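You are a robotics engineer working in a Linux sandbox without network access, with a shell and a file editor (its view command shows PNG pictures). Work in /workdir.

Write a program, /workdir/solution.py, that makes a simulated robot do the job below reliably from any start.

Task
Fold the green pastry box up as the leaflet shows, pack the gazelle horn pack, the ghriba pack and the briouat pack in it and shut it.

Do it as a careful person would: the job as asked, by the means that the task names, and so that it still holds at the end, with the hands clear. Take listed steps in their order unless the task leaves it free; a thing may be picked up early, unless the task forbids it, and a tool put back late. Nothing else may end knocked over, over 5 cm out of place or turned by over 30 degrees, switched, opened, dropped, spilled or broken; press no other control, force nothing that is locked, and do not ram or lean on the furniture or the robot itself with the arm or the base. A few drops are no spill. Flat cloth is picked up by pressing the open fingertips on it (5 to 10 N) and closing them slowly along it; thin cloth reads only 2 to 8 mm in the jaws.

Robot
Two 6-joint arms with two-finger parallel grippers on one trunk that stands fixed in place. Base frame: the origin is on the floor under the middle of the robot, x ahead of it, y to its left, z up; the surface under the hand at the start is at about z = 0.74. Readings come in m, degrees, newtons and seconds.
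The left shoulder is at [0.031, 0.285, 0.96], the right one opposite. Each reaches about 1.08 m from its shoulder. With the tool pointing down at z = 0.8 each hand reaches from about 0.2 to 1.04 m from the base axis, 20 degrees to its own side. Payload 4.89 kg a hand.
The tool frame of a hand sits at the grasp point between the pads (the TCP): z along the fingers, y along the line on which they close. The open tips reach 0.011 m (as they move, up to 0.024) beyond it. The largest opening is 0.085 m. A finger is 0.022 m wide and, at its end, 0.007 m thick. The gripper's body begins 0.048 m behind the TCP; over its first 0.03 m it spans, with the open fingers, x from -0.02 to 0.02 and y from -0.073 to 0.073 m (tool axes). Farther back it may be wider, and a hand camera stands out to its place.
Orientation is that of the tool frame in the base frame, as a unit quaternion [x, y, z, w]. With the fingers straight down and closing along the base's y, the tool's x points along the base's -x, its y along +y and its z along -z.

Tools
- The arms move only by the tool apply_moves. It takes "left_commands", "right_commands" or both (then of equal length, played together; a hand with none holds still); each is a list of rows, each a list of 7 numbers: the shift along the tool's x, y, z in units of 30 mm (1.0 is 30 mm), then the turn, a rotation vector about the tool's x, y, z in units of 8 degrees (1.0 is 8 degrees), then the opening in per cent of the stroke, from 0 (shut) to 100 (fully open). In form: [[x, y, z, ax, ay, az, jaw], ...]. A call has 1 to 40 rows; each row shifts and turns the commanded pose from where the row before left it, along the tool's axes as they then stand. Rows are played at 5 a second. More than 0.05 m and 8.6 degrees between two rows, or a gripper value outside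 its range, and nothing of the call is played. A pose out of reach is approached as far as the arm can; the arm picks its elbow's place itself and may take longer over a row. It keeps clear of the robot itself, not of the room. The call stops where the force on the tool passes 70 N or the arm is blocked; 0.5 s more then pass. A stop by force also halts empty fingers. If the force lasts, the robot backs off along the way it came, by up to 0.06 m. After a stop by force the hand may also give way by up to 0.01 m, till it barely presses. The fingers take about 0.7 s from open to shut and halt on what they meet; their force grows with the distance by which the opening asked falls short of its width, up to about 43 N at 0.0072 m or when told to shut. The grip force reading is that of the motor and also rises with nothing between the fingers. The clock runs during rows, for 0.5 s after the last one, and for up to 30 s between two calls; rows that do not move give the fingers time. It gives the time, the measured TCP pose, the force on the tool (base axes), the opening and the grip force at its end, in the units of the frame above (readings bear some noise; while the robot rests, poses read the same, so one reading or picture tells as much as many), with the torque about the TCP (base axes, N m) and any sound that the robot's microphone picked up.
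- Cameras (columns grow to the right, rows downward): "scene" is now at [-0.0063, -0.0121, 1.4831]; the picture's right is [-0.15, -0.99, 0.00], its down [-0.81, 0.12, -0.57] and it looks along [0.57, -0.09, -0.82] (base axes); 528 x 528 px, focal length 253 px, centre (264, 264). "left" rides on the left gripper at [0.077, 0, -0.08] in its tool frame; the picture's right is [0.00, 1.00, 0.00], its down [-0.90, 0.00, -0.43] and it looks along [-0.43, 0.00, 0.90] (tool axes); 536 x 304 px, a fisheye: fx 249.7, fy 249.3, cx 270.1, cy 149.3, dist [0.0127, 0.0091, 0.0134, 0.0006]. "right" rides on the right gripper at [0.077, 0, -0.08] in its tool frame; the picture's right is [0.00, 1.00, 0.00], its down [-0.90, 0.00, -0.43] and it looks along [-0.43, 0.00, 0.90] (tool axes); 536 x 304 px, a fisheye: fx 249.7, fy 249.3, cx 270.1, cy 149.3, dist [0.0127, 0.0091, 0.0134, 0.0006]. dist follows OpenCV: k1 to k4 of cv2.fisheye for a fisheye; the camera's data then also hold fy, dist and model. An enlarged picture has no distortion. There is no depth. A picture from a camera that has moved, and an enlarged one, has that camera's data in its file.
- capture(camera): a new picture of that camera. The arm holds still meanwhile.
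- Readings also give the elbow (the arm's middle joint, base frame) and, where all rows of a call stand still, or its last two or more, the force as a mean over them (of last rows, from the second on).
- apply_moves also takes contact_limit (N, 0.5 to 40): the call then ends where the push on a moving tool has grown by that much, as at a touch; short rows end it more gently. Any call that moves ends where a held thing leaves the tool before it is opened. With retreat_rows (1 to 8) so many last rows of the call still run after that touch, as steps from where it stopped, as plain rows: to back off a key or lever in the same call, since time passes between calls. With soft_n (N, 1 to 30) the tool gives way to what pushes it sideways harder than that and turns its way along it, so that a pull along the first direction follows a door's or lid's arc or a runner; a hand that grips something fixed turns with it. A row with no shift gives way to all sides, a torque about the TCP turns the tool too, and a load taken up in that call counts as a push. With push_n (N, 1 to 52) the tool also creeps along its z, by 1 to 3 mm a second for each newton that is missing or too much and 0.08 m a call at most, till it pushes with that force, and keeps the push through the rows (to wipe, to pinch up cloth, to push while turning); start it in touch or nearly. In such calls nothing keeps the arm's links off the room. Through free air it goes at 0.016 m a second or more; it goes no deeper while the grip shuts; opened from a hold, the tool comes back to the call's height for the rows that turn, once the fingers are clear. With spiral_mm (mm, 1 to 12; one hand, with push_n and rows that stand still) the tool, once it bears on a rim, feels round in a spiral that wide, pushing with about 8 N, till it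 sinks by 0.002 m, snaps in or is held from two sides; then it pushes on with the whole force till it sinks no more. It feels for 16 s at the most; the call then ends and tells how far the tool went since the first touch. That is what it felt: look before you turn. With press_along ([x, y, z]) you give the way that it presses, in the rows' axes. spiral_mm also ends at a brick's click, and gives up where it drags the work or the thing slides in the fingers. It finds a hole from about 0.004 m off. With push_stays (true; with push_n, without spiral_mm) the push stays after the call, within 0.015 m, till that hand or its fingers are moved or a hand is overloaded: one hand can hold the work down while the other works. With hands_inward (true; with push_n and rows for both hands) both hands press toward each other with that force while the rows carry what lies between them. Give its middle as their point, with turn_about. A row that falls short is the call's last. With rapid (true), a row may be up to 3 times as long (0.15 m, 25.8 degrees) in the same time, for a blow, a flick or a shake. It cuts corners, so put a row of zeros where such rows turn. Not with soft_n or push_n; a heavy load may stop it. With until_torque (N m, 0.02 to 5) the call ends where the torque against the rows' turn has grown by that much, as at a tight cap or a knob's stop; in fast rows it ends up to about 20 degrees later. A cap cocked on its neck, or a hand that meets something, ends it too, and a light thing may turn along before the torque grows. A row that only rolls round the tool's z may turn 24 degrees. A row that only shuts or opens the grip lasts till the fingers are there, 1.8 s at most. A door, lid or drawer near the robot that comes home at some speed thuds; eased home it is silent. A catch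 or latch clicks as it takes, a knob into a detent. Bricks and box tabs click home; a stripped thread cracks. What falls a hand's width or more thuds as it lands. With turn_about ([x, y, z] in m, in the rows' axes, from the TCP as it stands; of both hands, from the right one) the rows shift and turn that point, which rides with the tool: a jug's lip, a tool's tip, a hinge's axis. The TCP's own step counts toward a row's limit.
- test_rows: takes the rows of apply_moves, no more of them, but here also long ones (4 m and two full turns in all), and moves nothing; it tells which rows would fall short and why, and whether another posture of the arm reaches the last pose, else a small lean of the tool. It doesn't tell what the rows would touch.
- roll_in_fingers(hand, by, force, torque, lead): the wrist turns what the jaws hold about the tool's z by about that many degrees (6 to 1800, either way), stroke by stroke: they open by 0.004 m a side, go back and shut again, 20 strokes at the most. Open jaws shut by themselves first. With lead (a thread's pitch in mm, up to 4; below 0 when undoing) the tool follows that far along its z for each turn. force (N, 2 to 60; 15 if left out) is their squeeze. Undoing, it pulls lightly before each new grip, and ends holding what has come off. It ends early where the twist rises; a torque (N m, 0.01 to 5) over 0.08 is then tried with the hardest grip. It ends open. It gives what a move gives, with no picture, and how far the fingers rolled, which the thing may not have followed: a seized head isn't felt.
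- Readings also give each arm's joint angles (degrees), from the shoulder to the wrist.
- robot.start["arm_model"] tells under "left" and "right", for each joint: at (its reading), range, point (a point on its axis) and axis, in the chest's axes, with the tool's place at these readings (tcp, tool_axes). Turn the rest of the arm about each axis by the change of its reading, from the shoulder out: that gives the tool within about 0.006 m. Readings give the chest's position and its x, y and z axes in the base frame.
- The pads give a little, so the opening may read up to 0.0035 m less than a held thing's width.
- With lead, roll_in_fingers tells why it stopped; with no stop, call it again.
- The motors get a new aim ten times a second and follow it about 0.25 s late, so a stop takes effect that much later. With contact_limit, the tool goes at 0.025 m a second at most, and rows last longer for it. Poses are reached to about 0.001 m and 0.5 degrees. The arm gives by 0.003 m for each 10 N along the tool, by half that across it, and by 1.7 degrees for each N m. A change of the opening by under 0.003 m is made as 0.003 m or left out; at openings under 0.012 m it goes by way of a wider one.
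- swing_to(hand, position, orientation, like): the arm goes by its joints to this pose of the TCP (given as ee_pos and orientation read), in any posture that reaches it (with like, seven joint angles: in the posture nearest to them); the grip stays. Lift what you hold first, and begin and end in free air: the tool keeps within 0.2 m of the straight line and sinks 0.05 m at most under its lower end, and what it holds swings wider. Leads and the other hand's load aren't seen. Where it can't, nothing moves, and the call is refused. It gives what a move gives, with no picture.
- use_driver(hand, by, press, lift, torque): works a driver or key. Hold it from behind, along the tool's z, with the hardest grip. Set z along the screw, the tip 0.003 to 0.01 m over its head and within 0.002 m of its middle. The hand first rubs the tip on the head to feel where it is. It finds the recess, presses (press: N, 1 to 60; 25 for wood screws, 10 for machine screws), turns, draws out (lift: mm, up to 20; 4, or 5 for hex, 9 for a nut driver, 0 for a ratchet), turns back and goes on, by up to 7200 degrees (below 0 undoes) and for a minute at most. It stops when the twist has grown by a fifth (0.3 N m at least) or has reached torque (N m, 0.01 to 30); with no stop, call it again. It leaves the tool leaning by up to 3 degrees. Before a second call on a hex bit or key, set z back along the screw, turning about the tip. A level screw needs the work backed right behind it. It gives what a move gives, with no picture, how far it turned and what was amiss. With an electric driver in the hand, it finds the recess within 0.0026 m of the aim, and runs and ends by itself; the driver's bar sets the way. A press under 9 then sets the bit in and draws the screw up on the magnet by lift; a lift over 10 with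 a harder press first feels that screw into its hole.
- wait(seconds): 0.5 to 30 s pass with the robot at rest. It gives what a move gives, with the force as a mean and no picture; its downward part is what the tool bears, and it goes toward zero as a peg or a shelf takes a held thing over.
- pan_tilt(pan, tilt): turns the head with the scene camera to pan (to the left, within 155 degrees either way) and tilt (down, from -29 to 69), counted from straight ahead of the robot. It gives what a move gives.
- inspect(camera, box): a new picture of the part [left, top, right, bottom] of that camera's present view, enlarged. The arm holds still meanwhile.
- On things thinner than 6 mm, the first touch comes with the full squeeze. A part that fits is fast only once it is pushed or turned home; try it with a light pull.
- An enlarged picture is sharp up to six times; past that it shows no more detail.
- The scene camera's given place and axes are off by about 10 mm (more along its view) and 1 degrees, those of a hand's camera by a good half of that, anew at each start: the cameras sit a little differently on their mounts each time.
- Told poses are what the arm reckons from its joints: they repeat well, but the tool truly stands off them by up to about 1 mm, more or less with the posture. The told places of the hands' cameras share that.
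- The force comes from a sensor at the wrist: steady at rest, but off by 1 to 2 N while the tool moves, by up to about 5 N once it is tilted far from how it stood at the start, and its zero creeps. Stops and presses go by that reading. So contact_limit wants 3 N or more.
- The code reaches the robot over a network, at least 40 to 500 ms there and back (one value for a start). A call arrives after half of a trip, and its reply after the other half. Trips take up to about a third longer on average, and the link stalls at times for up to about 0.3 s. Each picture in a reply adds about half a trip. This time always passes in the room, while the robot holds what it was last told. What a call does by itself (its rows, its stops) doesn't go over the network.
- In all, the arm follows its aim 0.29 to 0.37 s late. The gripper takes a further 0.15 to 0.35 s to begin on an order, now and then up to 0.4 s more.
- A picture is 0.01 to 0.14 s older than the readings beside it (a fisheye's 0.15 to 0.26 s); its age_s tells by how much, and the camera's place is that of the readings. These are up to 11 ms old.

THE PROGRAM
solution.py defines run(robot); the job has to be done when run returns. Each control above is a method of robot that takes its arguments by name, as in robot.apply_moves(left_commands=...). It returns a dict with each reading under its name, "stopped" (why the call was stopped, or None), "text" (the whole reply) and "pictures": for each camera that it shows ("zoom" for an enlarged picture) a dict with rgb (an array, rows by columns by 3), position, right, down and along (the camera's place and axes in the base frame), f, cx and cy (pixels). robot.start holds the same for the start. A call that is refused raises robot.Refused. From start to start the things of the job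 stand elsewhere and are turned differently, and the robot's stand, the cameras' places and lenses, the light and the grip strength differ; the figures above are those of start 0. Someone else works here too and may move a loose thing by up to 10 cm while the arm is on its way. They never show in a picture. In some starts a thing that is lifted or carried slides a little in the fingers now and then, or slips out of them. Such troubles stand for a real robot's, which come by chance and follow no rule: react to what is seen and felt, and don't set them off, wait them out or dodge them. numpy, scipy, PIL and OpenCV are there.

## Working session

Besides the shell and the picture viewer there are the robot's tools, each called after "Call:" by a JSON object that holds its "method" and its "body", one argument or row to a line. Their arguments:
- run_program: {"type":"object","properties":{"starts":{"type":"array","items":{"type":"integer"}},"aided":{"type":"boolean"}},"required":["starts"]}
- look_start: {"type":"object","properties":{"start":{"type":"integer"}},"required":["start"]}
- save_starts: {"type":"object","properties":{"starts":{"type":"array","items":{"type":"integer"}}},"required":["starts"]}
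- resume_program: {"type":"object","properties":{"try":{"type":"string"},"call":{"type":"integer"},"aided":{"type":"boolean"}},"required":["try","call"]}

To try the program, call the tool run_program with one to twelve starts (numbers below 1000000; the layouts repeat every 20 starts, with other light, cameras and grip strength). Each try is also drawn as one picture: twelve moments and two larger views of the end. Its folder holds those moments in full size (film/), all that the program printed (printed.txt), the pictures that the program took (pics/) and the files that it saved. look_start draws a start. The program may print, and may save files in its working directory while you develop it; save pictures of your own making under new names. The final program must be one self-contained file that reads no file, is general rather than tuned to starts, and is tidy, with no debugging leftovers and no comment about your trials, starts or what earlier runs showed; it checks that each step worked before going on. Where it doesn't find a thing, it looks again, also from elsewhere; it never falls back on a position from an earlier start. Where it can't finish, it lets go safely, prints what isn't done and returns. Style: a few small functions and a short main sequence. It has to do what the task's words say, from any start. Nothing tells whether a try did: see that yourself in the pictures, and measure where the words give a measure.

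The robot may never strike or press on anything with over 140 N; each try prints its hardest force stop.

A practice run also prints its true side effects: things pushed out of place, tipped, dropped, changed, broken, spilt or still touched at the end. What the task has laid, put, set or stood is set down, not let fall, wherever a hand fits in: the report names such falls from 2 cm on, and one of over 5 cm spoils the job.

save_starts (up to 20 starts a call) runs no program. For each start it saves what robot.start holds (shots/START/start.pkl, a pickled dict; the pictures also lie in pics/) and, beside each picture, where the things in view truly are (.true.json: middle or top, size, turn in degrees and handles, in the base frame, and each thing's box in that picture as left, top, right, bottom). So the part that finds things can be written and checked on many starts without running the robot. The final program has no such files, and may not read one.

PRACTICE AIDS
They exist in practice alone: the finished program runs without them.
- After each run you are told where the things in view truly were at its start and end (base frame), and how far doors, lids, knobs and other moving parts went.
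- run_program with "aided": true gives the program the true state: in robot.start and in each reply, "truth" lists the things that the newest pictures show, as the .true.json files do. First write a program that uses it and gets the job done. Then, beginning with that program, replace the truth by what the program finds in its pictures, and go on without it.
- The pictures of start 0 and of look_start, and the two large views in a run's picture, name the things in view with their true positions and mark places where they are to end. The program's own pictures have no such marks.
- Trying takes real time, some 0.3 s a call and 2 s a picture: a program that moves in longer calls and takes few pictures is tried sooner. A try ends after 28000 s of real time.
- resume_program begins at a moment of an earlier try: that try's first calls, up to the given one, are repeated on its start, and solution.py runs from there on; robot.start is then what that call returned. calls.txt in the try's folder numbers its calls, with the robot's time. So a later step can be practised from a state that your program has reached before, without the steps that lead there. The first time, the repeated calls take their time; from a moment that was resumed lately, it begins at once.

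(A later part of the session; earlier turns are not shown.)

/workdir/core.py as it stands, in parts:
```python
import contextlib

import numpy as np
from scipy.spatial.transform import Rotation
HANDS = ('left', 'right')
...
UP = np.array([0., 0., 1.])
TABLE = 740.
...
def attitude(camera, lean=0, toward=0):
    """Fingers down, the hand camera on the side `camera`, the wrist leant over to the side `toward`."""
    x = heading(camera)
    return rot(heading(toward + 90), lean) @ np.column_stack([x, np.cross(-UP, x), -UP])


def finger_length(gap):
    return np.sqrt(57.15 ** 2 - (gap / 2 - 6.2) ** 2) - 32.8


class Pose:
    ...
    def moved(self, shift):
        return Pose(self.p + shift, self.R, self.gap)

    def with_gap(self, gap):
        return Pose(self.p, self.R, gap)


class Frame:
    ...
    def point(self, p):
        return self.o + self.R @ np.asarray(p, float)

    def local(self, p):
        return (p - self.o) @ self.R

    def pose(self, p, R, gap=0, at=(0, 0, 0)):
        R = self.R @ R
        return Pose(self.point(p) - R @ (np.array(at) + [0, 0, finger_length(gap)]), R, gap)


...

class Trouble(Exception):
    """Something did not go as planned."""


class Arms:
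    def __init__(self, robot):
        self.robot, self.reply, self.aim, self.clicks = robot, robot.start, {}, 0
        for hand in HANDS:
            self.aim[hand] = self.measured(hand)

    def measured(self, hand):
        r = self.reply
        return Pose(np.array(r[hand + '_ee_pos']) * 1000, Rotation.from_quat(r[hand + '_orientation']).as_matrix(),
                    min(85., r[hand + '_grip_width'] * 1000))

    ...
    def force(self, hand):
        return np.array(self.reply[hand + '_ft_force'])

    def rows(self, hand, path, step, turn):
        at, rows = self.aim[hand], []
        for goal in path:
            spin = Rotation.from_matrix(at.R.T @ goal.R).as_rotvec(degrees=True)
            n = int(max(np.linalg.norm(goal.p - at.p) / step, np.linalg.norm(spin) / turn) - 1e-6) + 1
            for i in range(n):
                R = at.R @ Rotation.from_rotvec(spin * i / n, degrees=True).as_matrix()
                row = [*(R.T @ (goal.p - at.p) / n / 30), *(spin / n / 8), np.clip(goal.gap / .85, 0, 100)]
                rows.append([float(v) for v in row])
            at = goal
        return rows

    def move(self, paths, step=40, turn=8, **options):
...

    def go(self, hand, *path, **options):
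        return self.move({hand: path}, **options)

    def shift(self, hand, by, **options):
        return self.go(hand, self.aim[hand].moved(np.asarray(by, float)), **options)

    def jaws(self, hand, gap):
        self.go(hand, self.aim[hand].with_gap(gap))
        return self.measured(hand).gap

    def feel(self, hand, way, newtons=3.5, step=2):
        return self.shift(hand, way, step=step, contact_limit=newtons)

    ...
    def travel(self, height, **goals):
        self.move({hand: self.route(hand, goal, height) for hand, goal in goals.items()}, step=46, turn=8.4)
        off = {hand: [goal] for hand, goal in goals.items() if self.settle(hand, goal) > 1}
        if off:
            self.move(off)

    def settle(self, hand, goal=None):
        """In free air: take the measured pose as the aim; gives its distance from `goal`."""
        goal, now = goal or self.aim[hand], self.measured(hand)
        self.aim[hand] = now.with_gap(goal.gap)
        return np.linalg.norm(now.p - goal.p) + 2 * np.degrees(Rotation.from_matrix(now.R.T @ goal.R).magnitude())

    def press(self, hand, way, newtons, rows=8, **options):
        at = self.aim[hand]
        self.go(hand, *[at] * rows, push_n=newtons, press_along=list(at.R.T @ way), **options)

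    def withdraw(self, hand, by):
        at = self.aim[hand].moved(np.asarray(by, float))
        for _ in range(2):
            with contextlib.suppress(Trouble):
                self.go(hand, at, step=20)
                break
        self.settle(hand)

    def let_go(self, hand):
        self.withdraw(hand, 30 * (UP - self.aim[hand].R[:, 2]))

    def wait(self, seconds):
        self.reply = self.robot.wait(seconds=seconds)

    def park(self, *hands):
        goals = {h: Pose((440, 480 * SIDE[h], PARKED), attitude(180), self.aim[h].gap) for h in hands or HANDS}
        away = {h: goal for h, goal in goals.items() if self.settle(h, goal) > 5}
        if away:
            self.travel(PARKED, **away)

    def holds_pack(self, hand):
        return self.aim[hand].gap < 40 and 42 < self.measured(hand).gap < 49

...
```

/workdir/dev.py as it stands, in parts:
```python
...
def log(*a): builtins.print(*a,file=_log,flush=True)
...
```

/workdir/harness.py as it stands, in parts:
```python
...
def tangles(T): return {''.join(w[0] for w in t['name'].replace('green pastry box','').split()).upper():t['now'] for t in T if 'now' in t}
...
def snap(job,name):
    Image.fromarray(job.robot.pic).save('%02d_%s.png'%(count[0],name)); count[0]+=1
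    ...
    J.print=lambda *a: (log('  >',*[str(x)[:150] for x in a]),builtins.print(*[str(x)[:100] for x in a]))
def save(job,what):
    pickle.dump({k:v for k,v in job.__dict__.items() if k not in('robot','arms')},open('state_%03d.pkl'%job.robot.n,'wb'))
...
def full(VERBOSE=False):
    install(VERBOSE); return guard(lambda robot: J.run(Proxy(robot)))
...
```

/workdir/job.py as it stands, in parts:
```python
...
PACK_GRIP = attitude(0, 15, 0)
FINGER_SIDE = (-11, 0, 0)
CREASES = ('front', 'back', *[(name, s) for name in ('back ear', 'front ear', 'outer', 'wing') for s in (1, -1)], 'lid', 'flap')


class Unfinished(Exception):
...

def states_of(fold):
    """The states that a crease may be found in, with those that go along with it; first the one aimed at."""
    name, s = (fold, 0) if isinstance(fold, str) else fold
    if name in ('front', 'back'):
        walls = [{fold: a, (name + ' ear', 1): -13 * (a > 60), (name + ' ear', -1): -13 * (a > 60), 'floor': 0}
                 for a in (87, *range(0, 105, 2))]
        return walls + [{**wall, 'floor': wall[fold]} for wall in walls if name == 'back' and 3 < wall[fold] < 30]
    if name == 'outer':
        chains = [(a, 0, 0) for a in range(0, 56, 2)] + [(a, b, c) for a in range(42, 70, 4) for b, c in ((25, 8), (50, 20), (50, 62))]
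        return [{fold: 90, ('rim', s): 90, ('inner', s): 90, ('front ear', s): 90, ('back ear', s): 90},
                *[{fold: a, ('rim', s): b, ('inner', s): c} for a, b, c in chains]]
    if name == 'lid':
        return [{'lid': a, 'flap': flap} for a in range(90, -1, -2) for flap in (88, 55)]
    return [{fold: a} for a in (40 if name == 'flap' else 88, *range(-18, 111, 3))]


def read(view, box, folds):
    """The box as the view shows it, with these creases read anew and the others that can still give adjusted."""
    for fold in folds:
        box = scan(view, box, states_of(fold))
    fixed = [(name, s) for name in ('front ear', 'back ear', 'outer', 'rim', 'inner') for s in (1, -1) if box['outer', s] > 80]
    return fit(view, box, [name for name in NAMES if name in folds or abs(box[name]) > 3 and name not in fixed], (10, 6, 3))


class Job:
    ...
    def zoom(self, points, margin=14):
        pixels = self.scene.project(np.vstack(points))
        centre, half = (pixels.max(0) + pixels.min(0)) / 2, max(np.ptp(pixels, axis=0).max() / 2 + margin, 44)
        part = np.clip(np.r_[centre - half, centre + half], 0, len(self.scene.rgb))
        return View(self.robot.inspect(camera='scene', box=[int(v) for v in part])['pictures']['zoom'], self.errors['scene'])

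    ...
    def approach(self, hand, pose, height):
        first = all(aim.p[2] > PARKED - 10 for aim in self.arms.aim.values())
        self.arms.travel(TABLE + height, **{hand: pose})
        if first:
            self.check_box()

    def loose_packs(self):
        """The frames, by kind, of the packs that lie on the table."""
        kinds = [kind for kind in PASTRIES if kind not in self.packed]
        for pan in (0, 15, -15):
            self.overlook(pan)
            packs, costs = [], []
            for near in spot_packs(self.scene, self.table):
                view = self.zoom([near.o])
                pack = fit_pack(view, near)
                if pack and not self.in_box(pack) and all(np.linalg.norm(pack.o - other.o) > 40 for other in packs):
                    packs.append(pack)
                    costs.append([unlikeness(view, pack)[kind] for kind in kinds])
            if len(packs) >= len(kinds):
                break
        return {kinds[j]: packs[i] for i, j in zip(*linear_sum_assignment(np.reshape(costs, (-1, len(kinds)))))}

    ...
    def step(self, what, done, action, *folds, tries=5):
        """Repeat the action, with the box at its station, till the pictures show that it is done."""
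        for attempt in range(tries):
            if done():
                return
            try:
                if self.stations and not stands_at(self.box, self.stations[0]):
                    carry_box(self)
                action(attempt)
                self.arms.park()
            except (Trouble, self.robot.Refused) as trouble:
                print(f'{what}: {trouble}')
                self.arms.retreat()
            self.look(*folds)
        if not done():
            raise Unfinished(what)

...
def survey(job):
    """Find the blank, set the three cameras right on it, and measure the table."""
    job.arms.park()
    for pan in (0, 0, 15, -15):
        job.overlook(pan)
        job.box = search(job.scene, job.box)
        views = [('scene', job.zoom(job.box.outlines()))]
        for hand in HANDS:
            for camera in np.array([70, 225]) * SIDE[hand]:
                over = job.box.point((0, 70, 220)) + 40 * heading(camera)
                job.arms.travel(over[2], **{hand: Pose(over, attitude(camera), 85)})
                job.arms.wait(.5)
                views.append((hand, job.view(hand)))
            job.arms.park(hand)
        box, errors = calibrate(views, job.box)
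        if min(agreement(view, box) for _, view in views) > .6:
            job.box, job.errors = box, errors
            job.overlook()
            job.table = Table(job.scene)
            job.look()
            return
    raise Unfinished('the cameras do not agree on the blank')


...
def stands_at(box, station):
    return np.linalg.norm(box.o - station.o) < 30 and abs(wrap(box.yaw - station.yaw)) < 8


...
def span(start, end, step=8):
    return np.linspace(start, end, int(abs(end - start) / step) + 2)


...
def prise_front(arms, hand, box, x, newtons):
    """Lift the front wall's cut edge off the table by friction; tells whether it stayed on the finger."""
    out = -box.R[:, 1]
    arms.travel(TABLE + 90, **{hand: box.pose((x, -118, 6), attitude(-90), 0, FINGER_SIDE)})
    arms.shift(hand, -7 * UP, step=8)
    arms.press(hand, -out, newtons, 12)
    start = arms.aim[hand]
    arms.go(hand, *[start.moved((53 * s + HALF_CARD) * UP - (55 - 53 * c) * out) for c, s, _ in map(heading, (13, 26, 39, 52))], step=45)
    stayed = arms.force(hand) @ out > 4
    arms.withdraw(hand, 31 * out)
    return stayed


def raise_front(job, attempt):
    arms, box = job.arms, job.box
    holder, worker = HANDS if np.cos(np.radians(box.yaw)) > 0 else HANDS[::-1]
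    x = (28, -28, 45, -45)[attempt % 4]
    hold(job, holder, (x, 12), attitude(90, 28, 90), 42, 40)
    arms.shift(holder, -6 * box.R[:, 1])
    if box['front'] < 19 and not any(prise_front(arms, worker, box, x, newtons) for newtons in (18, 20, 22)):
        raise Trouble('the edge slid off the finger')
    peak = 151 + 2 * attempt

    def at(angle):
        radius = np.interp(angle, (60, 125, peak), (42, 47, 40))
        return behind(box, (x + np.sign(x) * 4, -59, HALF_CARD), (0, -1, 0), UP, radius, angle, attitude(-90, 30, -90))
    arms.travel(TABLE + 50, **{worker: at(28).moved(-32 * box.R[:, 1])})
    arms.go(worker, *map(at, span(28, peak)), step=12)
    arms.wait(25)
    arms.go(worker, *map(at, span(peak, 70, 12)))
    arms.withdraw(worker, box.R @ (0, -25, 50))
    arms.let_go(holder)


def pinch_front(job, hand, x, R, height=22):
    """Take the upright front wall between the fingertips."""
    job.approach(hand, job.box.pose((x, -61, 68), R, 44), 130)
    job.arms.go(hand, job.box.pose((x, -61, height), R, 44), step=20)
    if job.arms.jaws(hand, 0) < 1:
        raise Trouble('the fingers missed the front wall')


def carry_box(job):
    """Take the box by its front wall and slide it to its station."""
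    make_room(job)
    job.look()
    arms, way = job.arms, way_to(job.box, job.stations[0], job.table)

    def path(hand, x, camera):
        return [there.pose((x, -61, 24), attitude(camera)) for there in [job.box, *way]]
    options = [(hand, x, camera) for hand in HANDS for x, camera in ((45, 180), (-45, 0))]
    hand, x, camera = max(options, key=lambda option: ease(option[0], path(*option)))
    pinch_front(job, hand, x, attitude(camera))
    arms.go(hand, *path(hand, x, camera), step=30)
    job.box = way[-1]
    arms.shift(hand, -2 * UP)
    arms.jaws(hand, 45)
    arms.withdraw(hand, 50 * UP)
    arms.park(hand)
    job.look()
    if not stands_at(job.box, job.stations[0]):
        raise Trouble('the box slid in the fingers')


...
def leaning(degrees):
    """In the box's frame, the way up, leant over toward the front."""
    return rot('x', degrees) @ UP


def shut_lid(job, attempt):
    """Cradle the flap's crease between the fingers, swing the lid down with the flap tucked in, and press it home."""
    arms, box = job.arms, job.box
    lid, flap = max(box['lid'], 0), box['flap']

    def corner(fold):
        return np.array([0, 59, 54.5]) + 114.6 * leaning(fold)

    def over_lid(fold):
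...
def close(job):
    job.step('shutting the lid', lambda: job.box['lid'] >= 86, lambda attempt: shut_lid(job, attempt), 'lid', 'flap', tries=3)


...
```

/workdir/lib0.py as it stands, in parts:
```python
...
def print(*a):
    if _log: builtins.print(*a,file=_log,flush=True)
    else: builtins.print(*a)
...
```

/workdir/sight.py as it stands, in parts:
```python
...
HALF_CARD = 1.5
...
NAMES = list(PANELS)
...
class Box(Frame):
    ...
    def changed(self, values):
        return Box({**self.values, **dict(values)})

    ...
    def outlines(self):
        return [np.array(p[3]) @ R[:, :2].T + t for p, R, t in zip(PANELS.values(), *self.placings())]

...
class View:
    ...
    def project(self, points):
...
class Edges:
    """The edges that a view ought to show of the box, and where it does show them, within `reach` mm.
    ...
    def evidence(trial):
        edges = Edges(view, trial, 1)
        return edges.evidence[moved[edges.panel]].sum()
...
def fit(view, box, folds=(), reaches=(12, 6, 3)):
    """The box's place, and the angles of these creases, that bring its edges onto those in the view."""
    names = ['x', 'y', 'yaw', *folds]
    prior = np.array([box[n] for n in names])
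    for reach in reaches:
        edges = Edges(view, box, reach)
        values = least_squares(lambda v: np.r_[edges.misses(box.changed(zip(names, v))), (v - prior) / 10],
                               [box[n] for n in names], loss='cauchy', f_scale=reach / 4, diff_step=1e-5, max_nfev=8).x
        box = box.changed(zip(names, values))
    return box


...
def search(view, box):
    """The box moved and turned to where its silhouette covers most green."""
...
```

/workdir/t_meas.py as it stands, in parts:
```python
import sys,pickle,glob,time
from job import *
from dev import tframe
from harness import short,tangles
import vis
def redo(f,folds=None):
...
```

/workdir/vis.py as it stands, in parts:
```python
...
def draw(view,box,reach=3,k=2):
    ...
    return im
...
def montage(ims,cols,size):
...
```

View /workdir/pics/m.png

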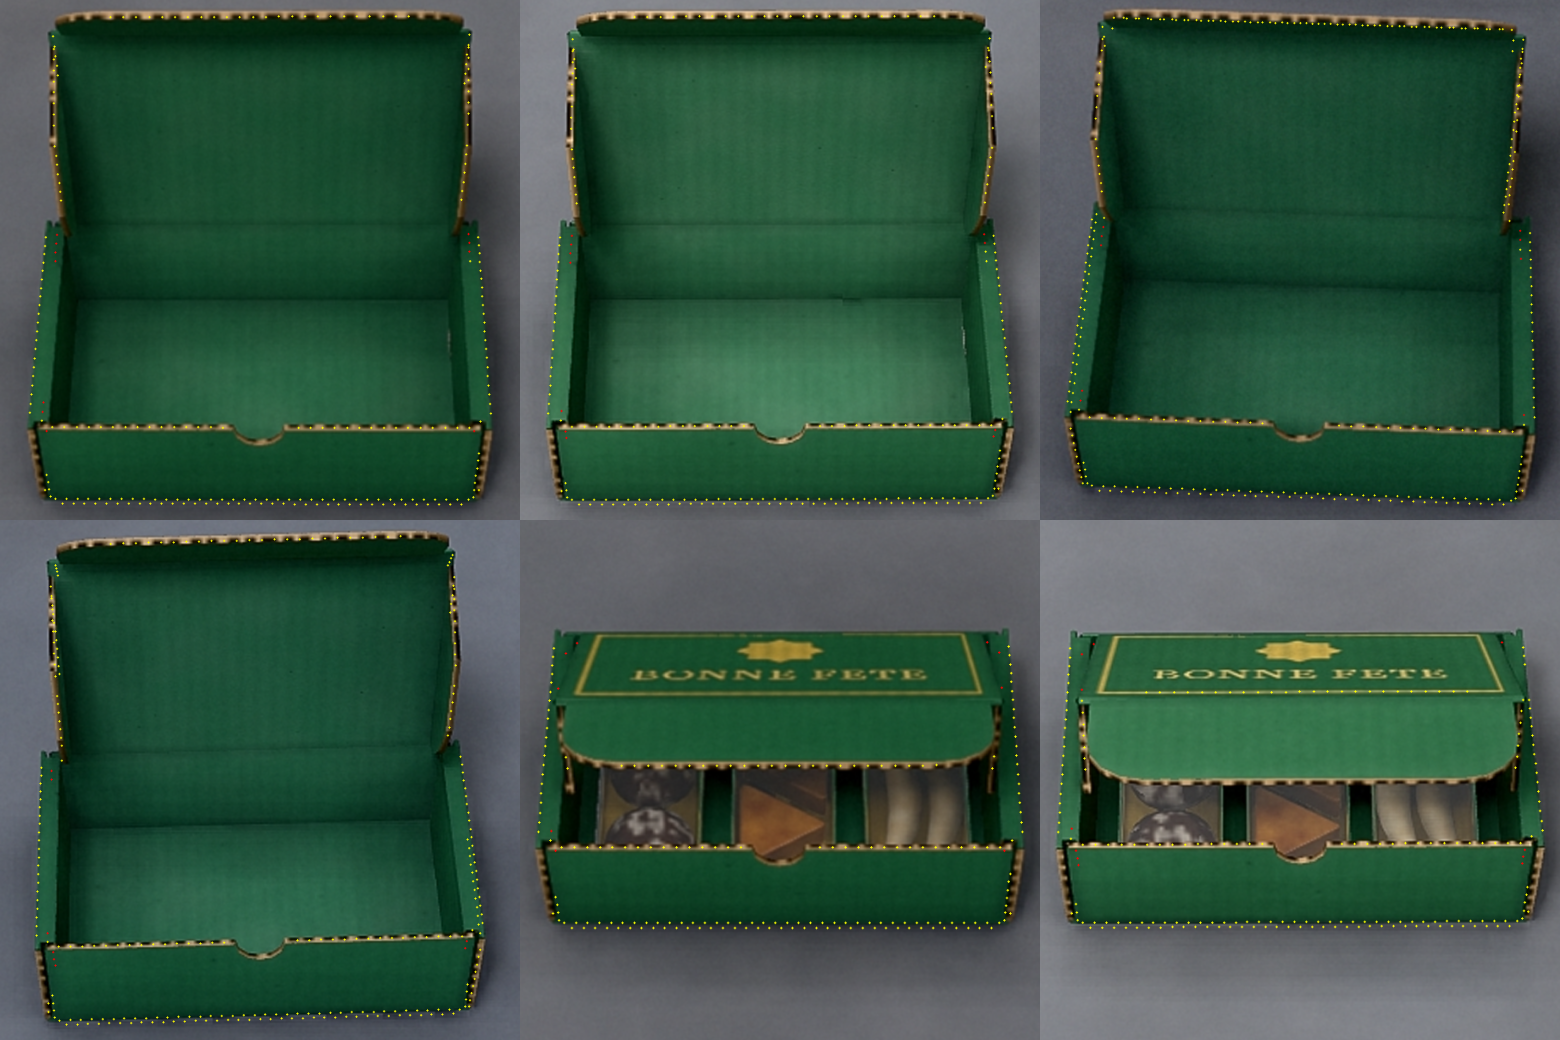

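```bash
cd /workdir
python3 - <<'E'
import re
s=open('core.py').read()
a=s.index("    def rows(self, hand, path, step, turn):"); b=s.index("    def go(self, hand")
s=s[:a]+'''    def move(self, paths, step=40, turn=8, brushing=False, **options):
        """Play these paths together; tells whether a touch ended them. When `brushing`, a lost contact doesn't."""
        poses = {hand: in_steps(self.aim[hand], path, step, turn) for hand, path in paths.items()}
        count = max(map(len, poses.values()))
        poses = {hand: p + p[-1:] * (count - len(p)) for hand, p in poses.items()}
        for first in range(0, count, 40):
            parts = {hand: p[first:first + 40] for hand, p in poses.items()}
            rows = {hand + '_commands': list(map(row, [self.aim[hand], *p], p)) for hand, p in parts.items()}
            self.reply = self.robot.apply_moves(**rows, **options)
            stop = self.reply['stopped'] or ''.join(re.findall('.*out of reach.*', self.reply['text']))
            for hand, p in parts.items():
                self.aim[hand] = self.measured(hand).with_gap(p[-1].gap) if stop or 'push_n' in options else p[-1]
            if brushing and 'held thing left' in stop:
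                played = first + int(re.search(r'row (\\d+)', stop)[1]) - 1
                return self.move({hand: p[played:] for hand, p in poses.items()}, step, turn, True, **options)
            if stop and ('contact_limit' not in options or re.search('held thing left|out of reach', stop)):
                raise Trouble(stop)
            if stop:
                return True
        return False

'''+s[b:]
s=s.replace('''class Trouble(Exception):''','''def in_steps(at, path, step, turn):
    """The path from the pose `at`, cut up into poses at most `step` mm and `turn` degrees apart."""
    poses = []
    for goal in path:
        spin = Rotation.from_matrix(at.R.T @ goal.R).as_rotvec(degrees=True)
        n = int(max(np.linalg.norm(goal.p - at.p) / step, np.linalg.norm(spin) / turn) - 1e-6) + 1
        poses += [Pose(at.p + t * (goal.p - at.p), at.R @ Rotation.from_rotvec(t * spin, degrees=True).as_matrix(), goal.gap)
                  for t in np.arange(1, n + 1) / n]
        at = goal
    return poses


def row(at, goal):
    spin = Rotation.from_matrix(at.R.T @ goal.R).as_rotvec(degrees=True)
    return [float(v) for v in (*(at.R.T @ (goal.p - at.p) / 30), *(spin / 8), np.clip(goal.gap / .85, 0, 100))]


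class Trouble(Exception):''')
s=s.replace("import contextlib\n","import contextlib\nimport re\n")
s=s.replace("self.robot, self.reply, self.aim, self.clicks = robot, robot.start, {}, 0","self.robot, self.reply, self.aim = robot, robot.start, {}")
a=s.index("    def withdraw(self"); b=s.index("    def let_go")
s=s[:a]+'''    def withdraw(self, hand, by):
        with contextlib.suppress(Trouble):
            self.shift(hand, by, step=20, brushing=True)
        self.settle(hand)

'''+s[b:]
open('core.py','w').write(s)
E
grep -h "held thing" runs/05*/trace.txt | sed 's/.*g[0-9.]* //' | cut -c1-110 | sort | uniq -c | sort -rn | head; grep -h "stopped" runs/05*/trace.txt | grep -v "held thing\|70 N" | sed 's/.*g[0-9.]* st/st/' | cut -c1-150 | head -5
```

```text
     41 left the tool; the commanded pose is now the measured one
stopped in row 6 (right hand): the force on the tool changed by as much as was asked; the commanded pose now lies on the row's line, as far along as t
stopped in row 6 (left hand): the force on the tool changed by as much as was asked; the commanded pose now lies on the row's line, as far along as th
stopped in row 6 (right hand): the force on the tool changed by as much as was asked; the commanded pose now lies on the row's line, as far along as t
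stopped in row 6 (left hand): the force on the tool changed by as much as was asked; the commanded pose now lies on the row's line, as far along as th
stopped in row 6 (right hand): the force on the tool changed by as much as was asked; the commanded pose now lies on the row's line, as far along as t
```

```bash
cd /workdir && python3 - <<'E'
s=open('core.py').read()
s=s.replace("played = first + int(re.search(r'row (\\d+)', stop)[1]) - 1","played = min(first + int(re.search(r'row (\\d+)', stop)[1]), count - 1)")
a=s.index("        for hand in HANDS:\n            if self.holds_pack")
s=s[:a]+'''        for hand in HANDS:
            with contextlib.suppress(Trouble):
                if self.holds_pack(hand):
                    self.feel(hand, (TABLE + 6 - self.tip(hand)[2]) * UP, step=5)
            if self.tip(hand)[2] < TABLE + 220:
                with contextlib.suppress(Trouble):
                    self.jaws(hand, min(85, self.measured(hand).gap + 14))
                self.let_go(hand)
        self.park()
'''
open('core.py','w').write(s)

s=open('job.py').read()
def rep(a,b):
    global s
    assert s.count(a)==1,(a,s.count(a)); s=s.replace(a,b)
rep('''        return [{'lid': a, 'flap': flap} for a in range(90, -1, -2) for flap in (88, 55)]
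    return [{fold: a} for a in (40 if name == 'flap' else 88, *range(-18, 111, 3))]
''','''        return [{'lid': a, 'flap': flap} for a in range(90, -1, -2) for flap in ((100 - a / 8, 25) if a > 66 else (25, 40, 55))]
    if name == 'flap':
        return [{fold: a} for a in (42, *range(-6, 70, 3))]
    return [{fold: a} for a in (88, *range(-18, 111, 3))]
''')
rep('''    fixed = [(name, s) for name in ('front ear', 'back ear', 'outer', 'rim', 'inner') for s in (1, -1) if box['outer', s] > 80]
    return fit(view, box, [name for name in NAMES if name in folds or abs(box[name]) > 3 and name not in fixed], (10, 6, 3))
''','''    locked = [name for s in (1, -1) if box['outer', s] > 80 for name in locked_by(s)]
    box = box.changed(dict.fromkeys(locked, 90))
    return fit(view, box, [name for name in NAMES if name in folds or abs(box[name]) > 3 and name not in locked], (10, 6, 3))
''')
rep('''        return [{fold: 90, ('rim', s): 90, ('inner', s): 90, ('front ear', s): 90, ('back ear', s): 90},
                *[{fold: a, ('rim', s): b, ('inner', s): c} for a, b, c in chains]]''','''        return [dict.fromkeys(locked_by(s)[2:], 90), *[{fold: a, ('rim', s): b, ('inner', s): c} for a, b, c in chains]]''')
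rep('''def states_of(fold):''','''def locked_by(s):
    """The creases that stand square once the side wall on the right (1) or the left (-1) is rolled over."""
    return ['front', 'back', *[(name, s) for name in ('front ear', 'back ear', 'outer', 'rim', 'inner')]]


def states_of(fold):''')
rep('''np.reshape(costs, (-1, len(kinds)))''','''np.reshape(costs, (len(packs), len(kinds)))''')
rep('''if self.stations and not stands_at(self.box, self.stations[0]):''','''if self.stations and self.box['lid'] < 15 and not stands_at(self.box, self.stations[0]):''')
rep('''    arms.shift(hand, -7 * UP, step=8)''','''    arms.shift(hand, -7 * UP, step=1.5)''')
rep('''    arms.shift(holder, -6 * box.R[:, 1])''','''    arms.shift(holder, -6 * box.R[:, 1], step=1)''')
rep('''def pinch_front(job, hand, x, R, height=22):''','''def pinch_front(job, hand, x, R, height):''')
rep('''there.pose((x, -61, 24), attitude(camera))''','''there.pose((x, -61, 29), attitude(camera))''')
rep('''    pinch_front(job, hand, x, attitude(camera))''','''    pinch_front(job, hand, x, attitude(camera), 27)''')
a=s.index("def shut_lid("); b=s.index("SIDES = ")
s=s[:a]+'''def on_lid_top(fold, back):
    """With the lid shut by `fold` degrees, the point of its top that lies `back` from the flap's crease."""
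    return HINGE + (114.6 - back) * leaning(fold) + HALF_CARD * leaning(fold - 90)


def on_flap(fold, tuck, radius):
    return HINGE + 114.6 * leaning(fold) + radius * leaning(fold + tuck) + HALF_CARD * leaning(fold + tuck - 90)


def by_finger(box, tip, which, lean, gap):
    """The hand over the lid, with the tip of its front (1) or rear (-1) finger at this point."""
    return box.pose(tip - which * gap / 2 * leaning(90 + lean), attitude(0, lean, -90), gap)


def cradling(box, fold, tuck, gap):
    """The front fingertip holds the flap tucked in, and the rear one lies on the lid."""
    tip = on_flap(fold, tuck, 30)
    depth = (on_lid_top(fold, 0) - tip) @ leaning(fold - 90)
    return by_finger(box, tip, 1, fold - np.degrees(np.arccos(depth / gap)), gap)


def backstop(box, x, y):
    return box.pose((x, y, 30), attitude(180, 25, 90))


def cradle_flap(job):
    """Tuck the flap under with one fingertip and close the other onto the lid; gives the gap between them."""
    arms, box = job.arms, job.box

    def tucking(tuck, gap=60):
        tip = on_flap(np.interp(tuck, (35, 63), (0, 4)), tuck, np.interp(tuck, (60, 105), (34, 30)))
        return by_finger(box, tip, 1, -28, gap)
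    job.approach('right', tucking(15).moved(30 * UP), 280)
    arms.go('right', *map(tucking, span(15, 105)), *[tucking(105, gap) for gap in (52, 44, CRADLE)], step=10, brushing=True)
    return arms.measured('right').gap


def shut_lid(job, attempt):
    """Cradle the flap's crease between the fingers, and swing the lid down till the flap is in the box."""
    arms, gap = job.arms, cradle_flap(job)

    def swing(box, start, end, tuck, **options):
        path = [cradling(box, fold, np.interp(fold, (40, 58), (106, tuck)), gap).with_gap(CRADLE) for fold in span(start, end, 4)]
        return arms.go('right', *path, step=10, brushing=True, **options)
    swing(job.box, 4, 40, 106)
    box = Frame(*job.box.point((0, -2, 0))[:2], job.box.yaw)
    arms.travel(TABLE + 60, left=backstop(box, -230, 110))
    arms.go('left', backstop(box, 0, 110))
    arms.go('left', backstop(box, 0, 67.5), step=8, brushing=True)
    swing(box, 40, 60, 116)
    for tuck in (116, 122, 128):
        if not swing(box, 60, 71, tuck, contact_limit=7):
            break
        swing(box, 60, 60, tuck + 6)
    else:
        raise Trouble('the flap came down on the front wall')
    held = arms.aim['right']
    rear = box.local(arms.tip('right') - gap / 2 * held.R[:, 1] * np.sign(held.R[:, 1] @ -box.R[:, 1]))
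    arms.go('right', *[by_finger(box, rear, -1, lean, gap) for lean, gap in zip((30, 26, 22, 18), (42, 50, 58, 66))], brushing=True)
    press_lid(job, box, 71, 66)
    arms.go('left', backstop(box, 0, 110).moved(30 * UP), brushing=True)


def press_lid(job, box, fold, gap):
    arms = job.arms
    arms.go('right', *[by_finger(box, on_lid_top(a, 32), -1, np.interp(a, (71, 88), (18, 6)), gap) for a in span(fold, 88, 4)],
            step=5, brushing=True)
    arms.press('right', -UP, 8, 10)
    arms.wait(20)
    arms.withdraw('right', 60 * UP)


'''+s[b:]
rep("FINGER_SIDE = (-11, 0, 0)\n","FINGER_SIDE = (-11, 0, 0)\nHINGE = np.array([0, 59, 54.5])\nCRADLE = 36\n")
open('job.py','w').write(s)

s=open('sight.py').read()
rep('''        box = box.changed(zip(names, values))
    return box
''','''        box = box.changed(zip(names, np.r_[values[:3], np.clip(values, prior - 12, prior + 12)[3:]]))
    return box
''')
open('sight.py','w').write(s)
E
python3 - <<'E'
from job import *
np.set_printoptions(suppress=True,precision=1)
b=Frame(0,0,0,0)
for fold,tuck in ((4,106),(40,106),(60,116),(71,116),(71,128)):
    p=cradling(b,fold,tuck,36); tip=p.p+p.R[:,2]*finger_length(36); y=p.R[:,1]*np.sign(-p.R[1,1])
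    rear=tip-18*y; d=rear-HINGE
    print(fold,tuck,'lean',np.degrees(np.arctan2(p.R[1,2],-p.R[2,2])).round(),'front',tip+18*y,'rear',rear,'back',114.6-d@leaning(fold),'off',d@leaning(fold-90))
E
python3 t_meas.py 053_start4/meas_3[135]* 053_start4/meas_4[59]* 053_start4/meas_472 053_start10/meas_3[68]9 053_start10/meas_5* 053_start1/meas_3[468]* 053_start15/meas_3[136]* 053_start15/meas_4[45]*
```

```text
4 106 lean -27.0 front [  0.   22.3 160. ] rear [  0.   54.3 143.4] back 25.545057150327608 off 1.5000000000000058
40 106 lean 9.0 front [  0.  -32.7 118.3] rear [  0.    2.9 123.7] back 25.545057150327608 off 1.5000000000000049
60 116 lean 24.0 front [  0.  -43.8  82. ] rear [  0.  -10.9  96.6] back 32.967662491902374 off 1.500000000000036
71 116 lean 35.0 front [  0.  -47.2  61.9] rear [  0.  -17.7  82.5] back 32.96766249190239 off 1.4999999999999964
71 128 lean 27.0 front [  0. -41.  63.] rear [ 0.  -9.  79.5] back 42.12082144403497 off 1.5000000000000049
4/316 a0.98 err 0.6 0.9 -0.2 FW=90 BW=90 L=0 TF=0 LLW=92
4/336 a0.98 err -0.3 1.4 -0.2 FW=90 BW=90 L=0 TF=41
4/358 a0.98 err -0.2 1.3 -0.2 FW=90 BW=90 L=0 TF=40
4/452 a0.97 err 1.2 1.4 0.0 FW=90 BW=90 L=0 TF=41
4/490 a0.89 err 0.4 1.4 -0.1 FW=90 BW=90 L=57 TF=21
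4/472 a0.87 err 0.9 -0.3 0.1 FW=90 BW=90 L=55 TF=21
10/369 a0.96 err -0.0 0.1 0.2 FW=90 BW=90 L=0 TF=0 LLW=90
10/389 a0.95 err 0.0 0.3 0.4 FW=90 BW=90 L=0 TF=41
10/508 a0.97 err -0.3 0.3 0.3 FW=90 BW=90 L=0 TF=41
10/528 a0.87 err -1.5 -0.2 0.2 FW=90 BW=90 L=54 TF=39
10/546 a0.89 err -1.1 0.6 0.2 FW=90 BW=90 L=57 TF=32
10/564 a0.97 err -1.9 -0.0 0.4 FW=90 BW=90 L=44 TF=23
1/340 a0.94 err -1.1 -1.0 -0.6 FW=90 BW=90 L=0 TF=0 LLW=92/90
1/360 a0.85 err -1.6 -1.4 -0.5 FW=90 BW=90 L=0 TF=51
1/386 a0.82 err -1.2 -0.3 -0.6 FW=90 BW=90 L=0 TF=151
15/317 a0.98 err 2.9 2.2 0.7 FW=90 BW=90 L=0 TF=0 LLW=91
15/336 a0.94 err 3.2 1.8 0.7 FW=90 BW=90 L=0 TF=39
15/362 a0.94 err 2.9 2.5 0.7 FW=90 BW=90 L=0 TF=39
15/442 a0.96 err 1.5 0.3 -0.2 FW=90 BW=90 L=69 TF=17
15/452 a0.98 err 1.4 0.8 -0.2 FW=90 BW=90 L=91 TF=-8
```

```bash
cd /workdir && python3 - <<'E'
s=open('job.py').read()
def rep(a,b):
    global s
    assert s.count(a)==1,(a,s.count(a)); s=s.replace(a,b)
a=s.index("    held = arms.aim['right']"); b=s.index("SIDES = ")
s=s[:a]+'''    release = [by_finger(box, on_lid_top(71, 33), -1, 30 - 4 * i, 42 + 8 * i) for i in range(4)]
    arms.go('right', *release, *[by_finger(box, on_lid_top(a, 33), -1, 18 - .7 * (a - 71), 66) for a in span(71, 88, 4)],
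            step=5, brushing=True)
    arms.press('right', -UP, 8, 10)
    arms.wait(20)
    arms.withdraw('right', 60 * UP)
    arms.go('left', backstop(box, 0, 110).moved(30 * UP), brushing=True)


'''+s[b:]
rep("'lid', 'flap', tries=3)","'lid', tries=3)")
open('job.py','w').write(s)
E
cat > t_a.py <<'E'
from t_meas import *
ims=[]
for f in sys.argv[1:]:
    v,b,s=redo('runs/'+f+'.pkl'); print(s); im=vis.draw(v,b); p=v.project(np.vstack(b.outlines())); c=((p.max(0)+p.min(0))).astype(int); h=int(np.ptp(p,axis=0).max())+20
    ims.append(im[max(0,c[1]-h):c[1]+h,max(0,c[0]-h):c[0]+h])
vis.montage(ims,min(3,len(ims)),600)
E
python3 t_a.py 053_start1/meas_340 053_start1/meas_360
```

```text
1/340 a0.94 err -1.1 -1.0 -0.6 FW=90 BW=90 L=0 TF=0 LLW=92/90
1/360 a0.85 err -1.6 -1.4 -0.5 FW=90 BW=90 L=0 TF=51
```

View /workdir/pics/m.png

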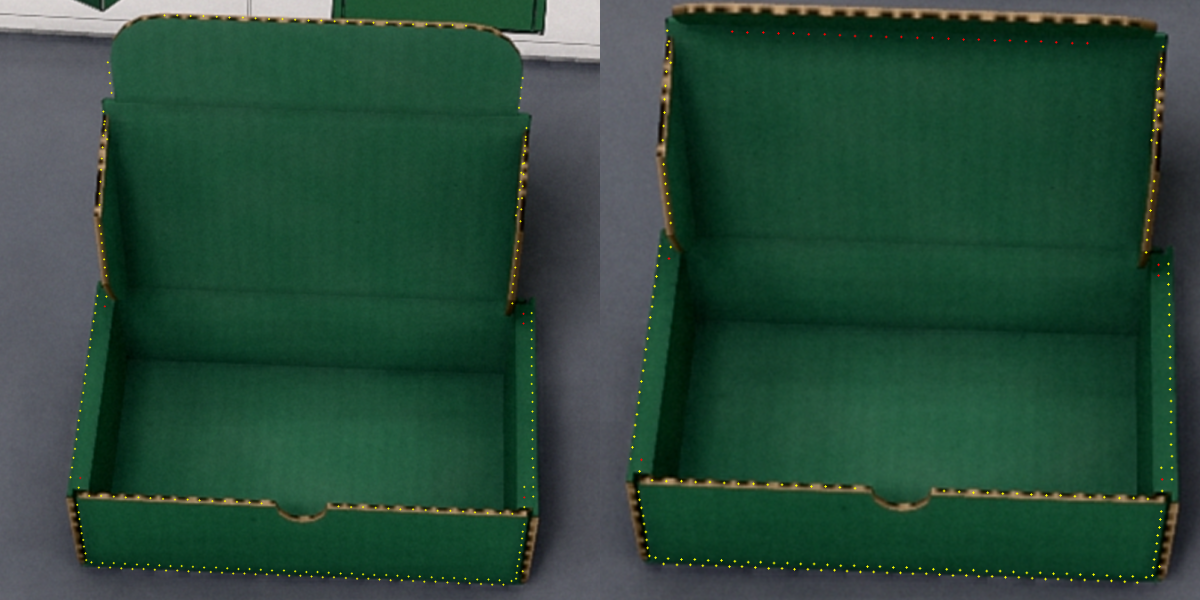

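```bash
cd /workdir && cat > t_b.py <<'E'
from t_meas import *
for f in ('053_start1/meas_360','053_start4/meas_336'):
    v,b,s=redo('runs/'+f+'.pkl'); print(s)
    for a in range(24,62,3):
        e=Edges(v,b.changed({'flap':a}),1); m=e.panel==NAMES.index('flap'); print(a,m.sum(),e.line[m].sum(),e.evidence[m].sum().round(1),end=' | ')
    print()
E
python3 t_b.py
```

```text
1/360 a0.85 err -1.6 -1.4 -0.5 FW=90 BW=90 L=0 TF=51
24 32 24 -8.2 | 27 32 24 -8.2 | 30 32 24 -8.3 | 33 32 24 -8.3 | 36 32 24 -8.6 | 39 24 24 15.1 | 42 24 24 16.8 | 45 24 24 8.7 | 48 24 24 -7.2 | 51 24 24 -7.1 | 54 24 24 -6.4 | 57 64 24 21.5 | 60 64 24 21.4 | 
4/336 a0.98 err -0.3 1.4 -0.2 FW=90 BW=90 L=0 TF=41
24 32 24 -5.3 | 27 32 24 -5.4 | 30 32 24 -5.3 | 33 32 24 -4.7 | 36 32 24 -3.9 | 39 32 24 20.5 | 42 24 24 16.8 | 45 24 24 -7.2 | 48 24 24 -4.8 | 51 24 24 -6.8 | 54 24 24 -7.2 | 57 64 24 7.5 | 60 64 24 6.5 | 
```

```bash
cd /workdir && sed -i 's/(42, \*range(-6, 70, 3))/(42, *range(-6, 52, 3))/' job.py && python3 - <<'E'
s=open('harness.py').read()
s=s.replace("def save(job,what):","""def watch(name,parts=('L','TF','BW','FW')):
    fn=getattr(J,name)
    def fn2(job,*a):
        go=job.arms.go
        def go2(hand,*p,**k):
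            r=go(hand,*p,**k); job.zoom([job.box.point((x,y,z)) for x in(-110,110) for y,z in((-90,0),(60,200))]); A=tangles(job.robot.truth); snap(job,'w')
            log('   w',job.robot.n,hand[0],job.box.local(job.arms.tip(hand)).round(),(job.arms.force(hand)@job.box.R).round(),'g%.1f'%job.arms.measured(hand).gap,'touch'*r,*['%s=%.0f'%(k,A[k]) for k in parts if k in A]); return r
        job.arms.go=go2
        try: return fn(job,*a)
        finally: del job.arms.go
    setattr(J,name,fn2)
def save(job,what):""")
open('harness.py','w').write(s)
E
cat solution.py; cat > solution.py <<'E'
import sys; sys.path.insert(0,'/workdir')
import harness
harness.watch('shut_lid')
run=harness.full()
E
python3 t_meas.py 053_start1/meas_360
```

```text
import sys; sys.path.insert(0,'/workdir')
import harness
run=harness.full()
1/360 a0.94 err -1.6 -1.7 -0.6 FW=90 BW=90 L=0 TF=42
```

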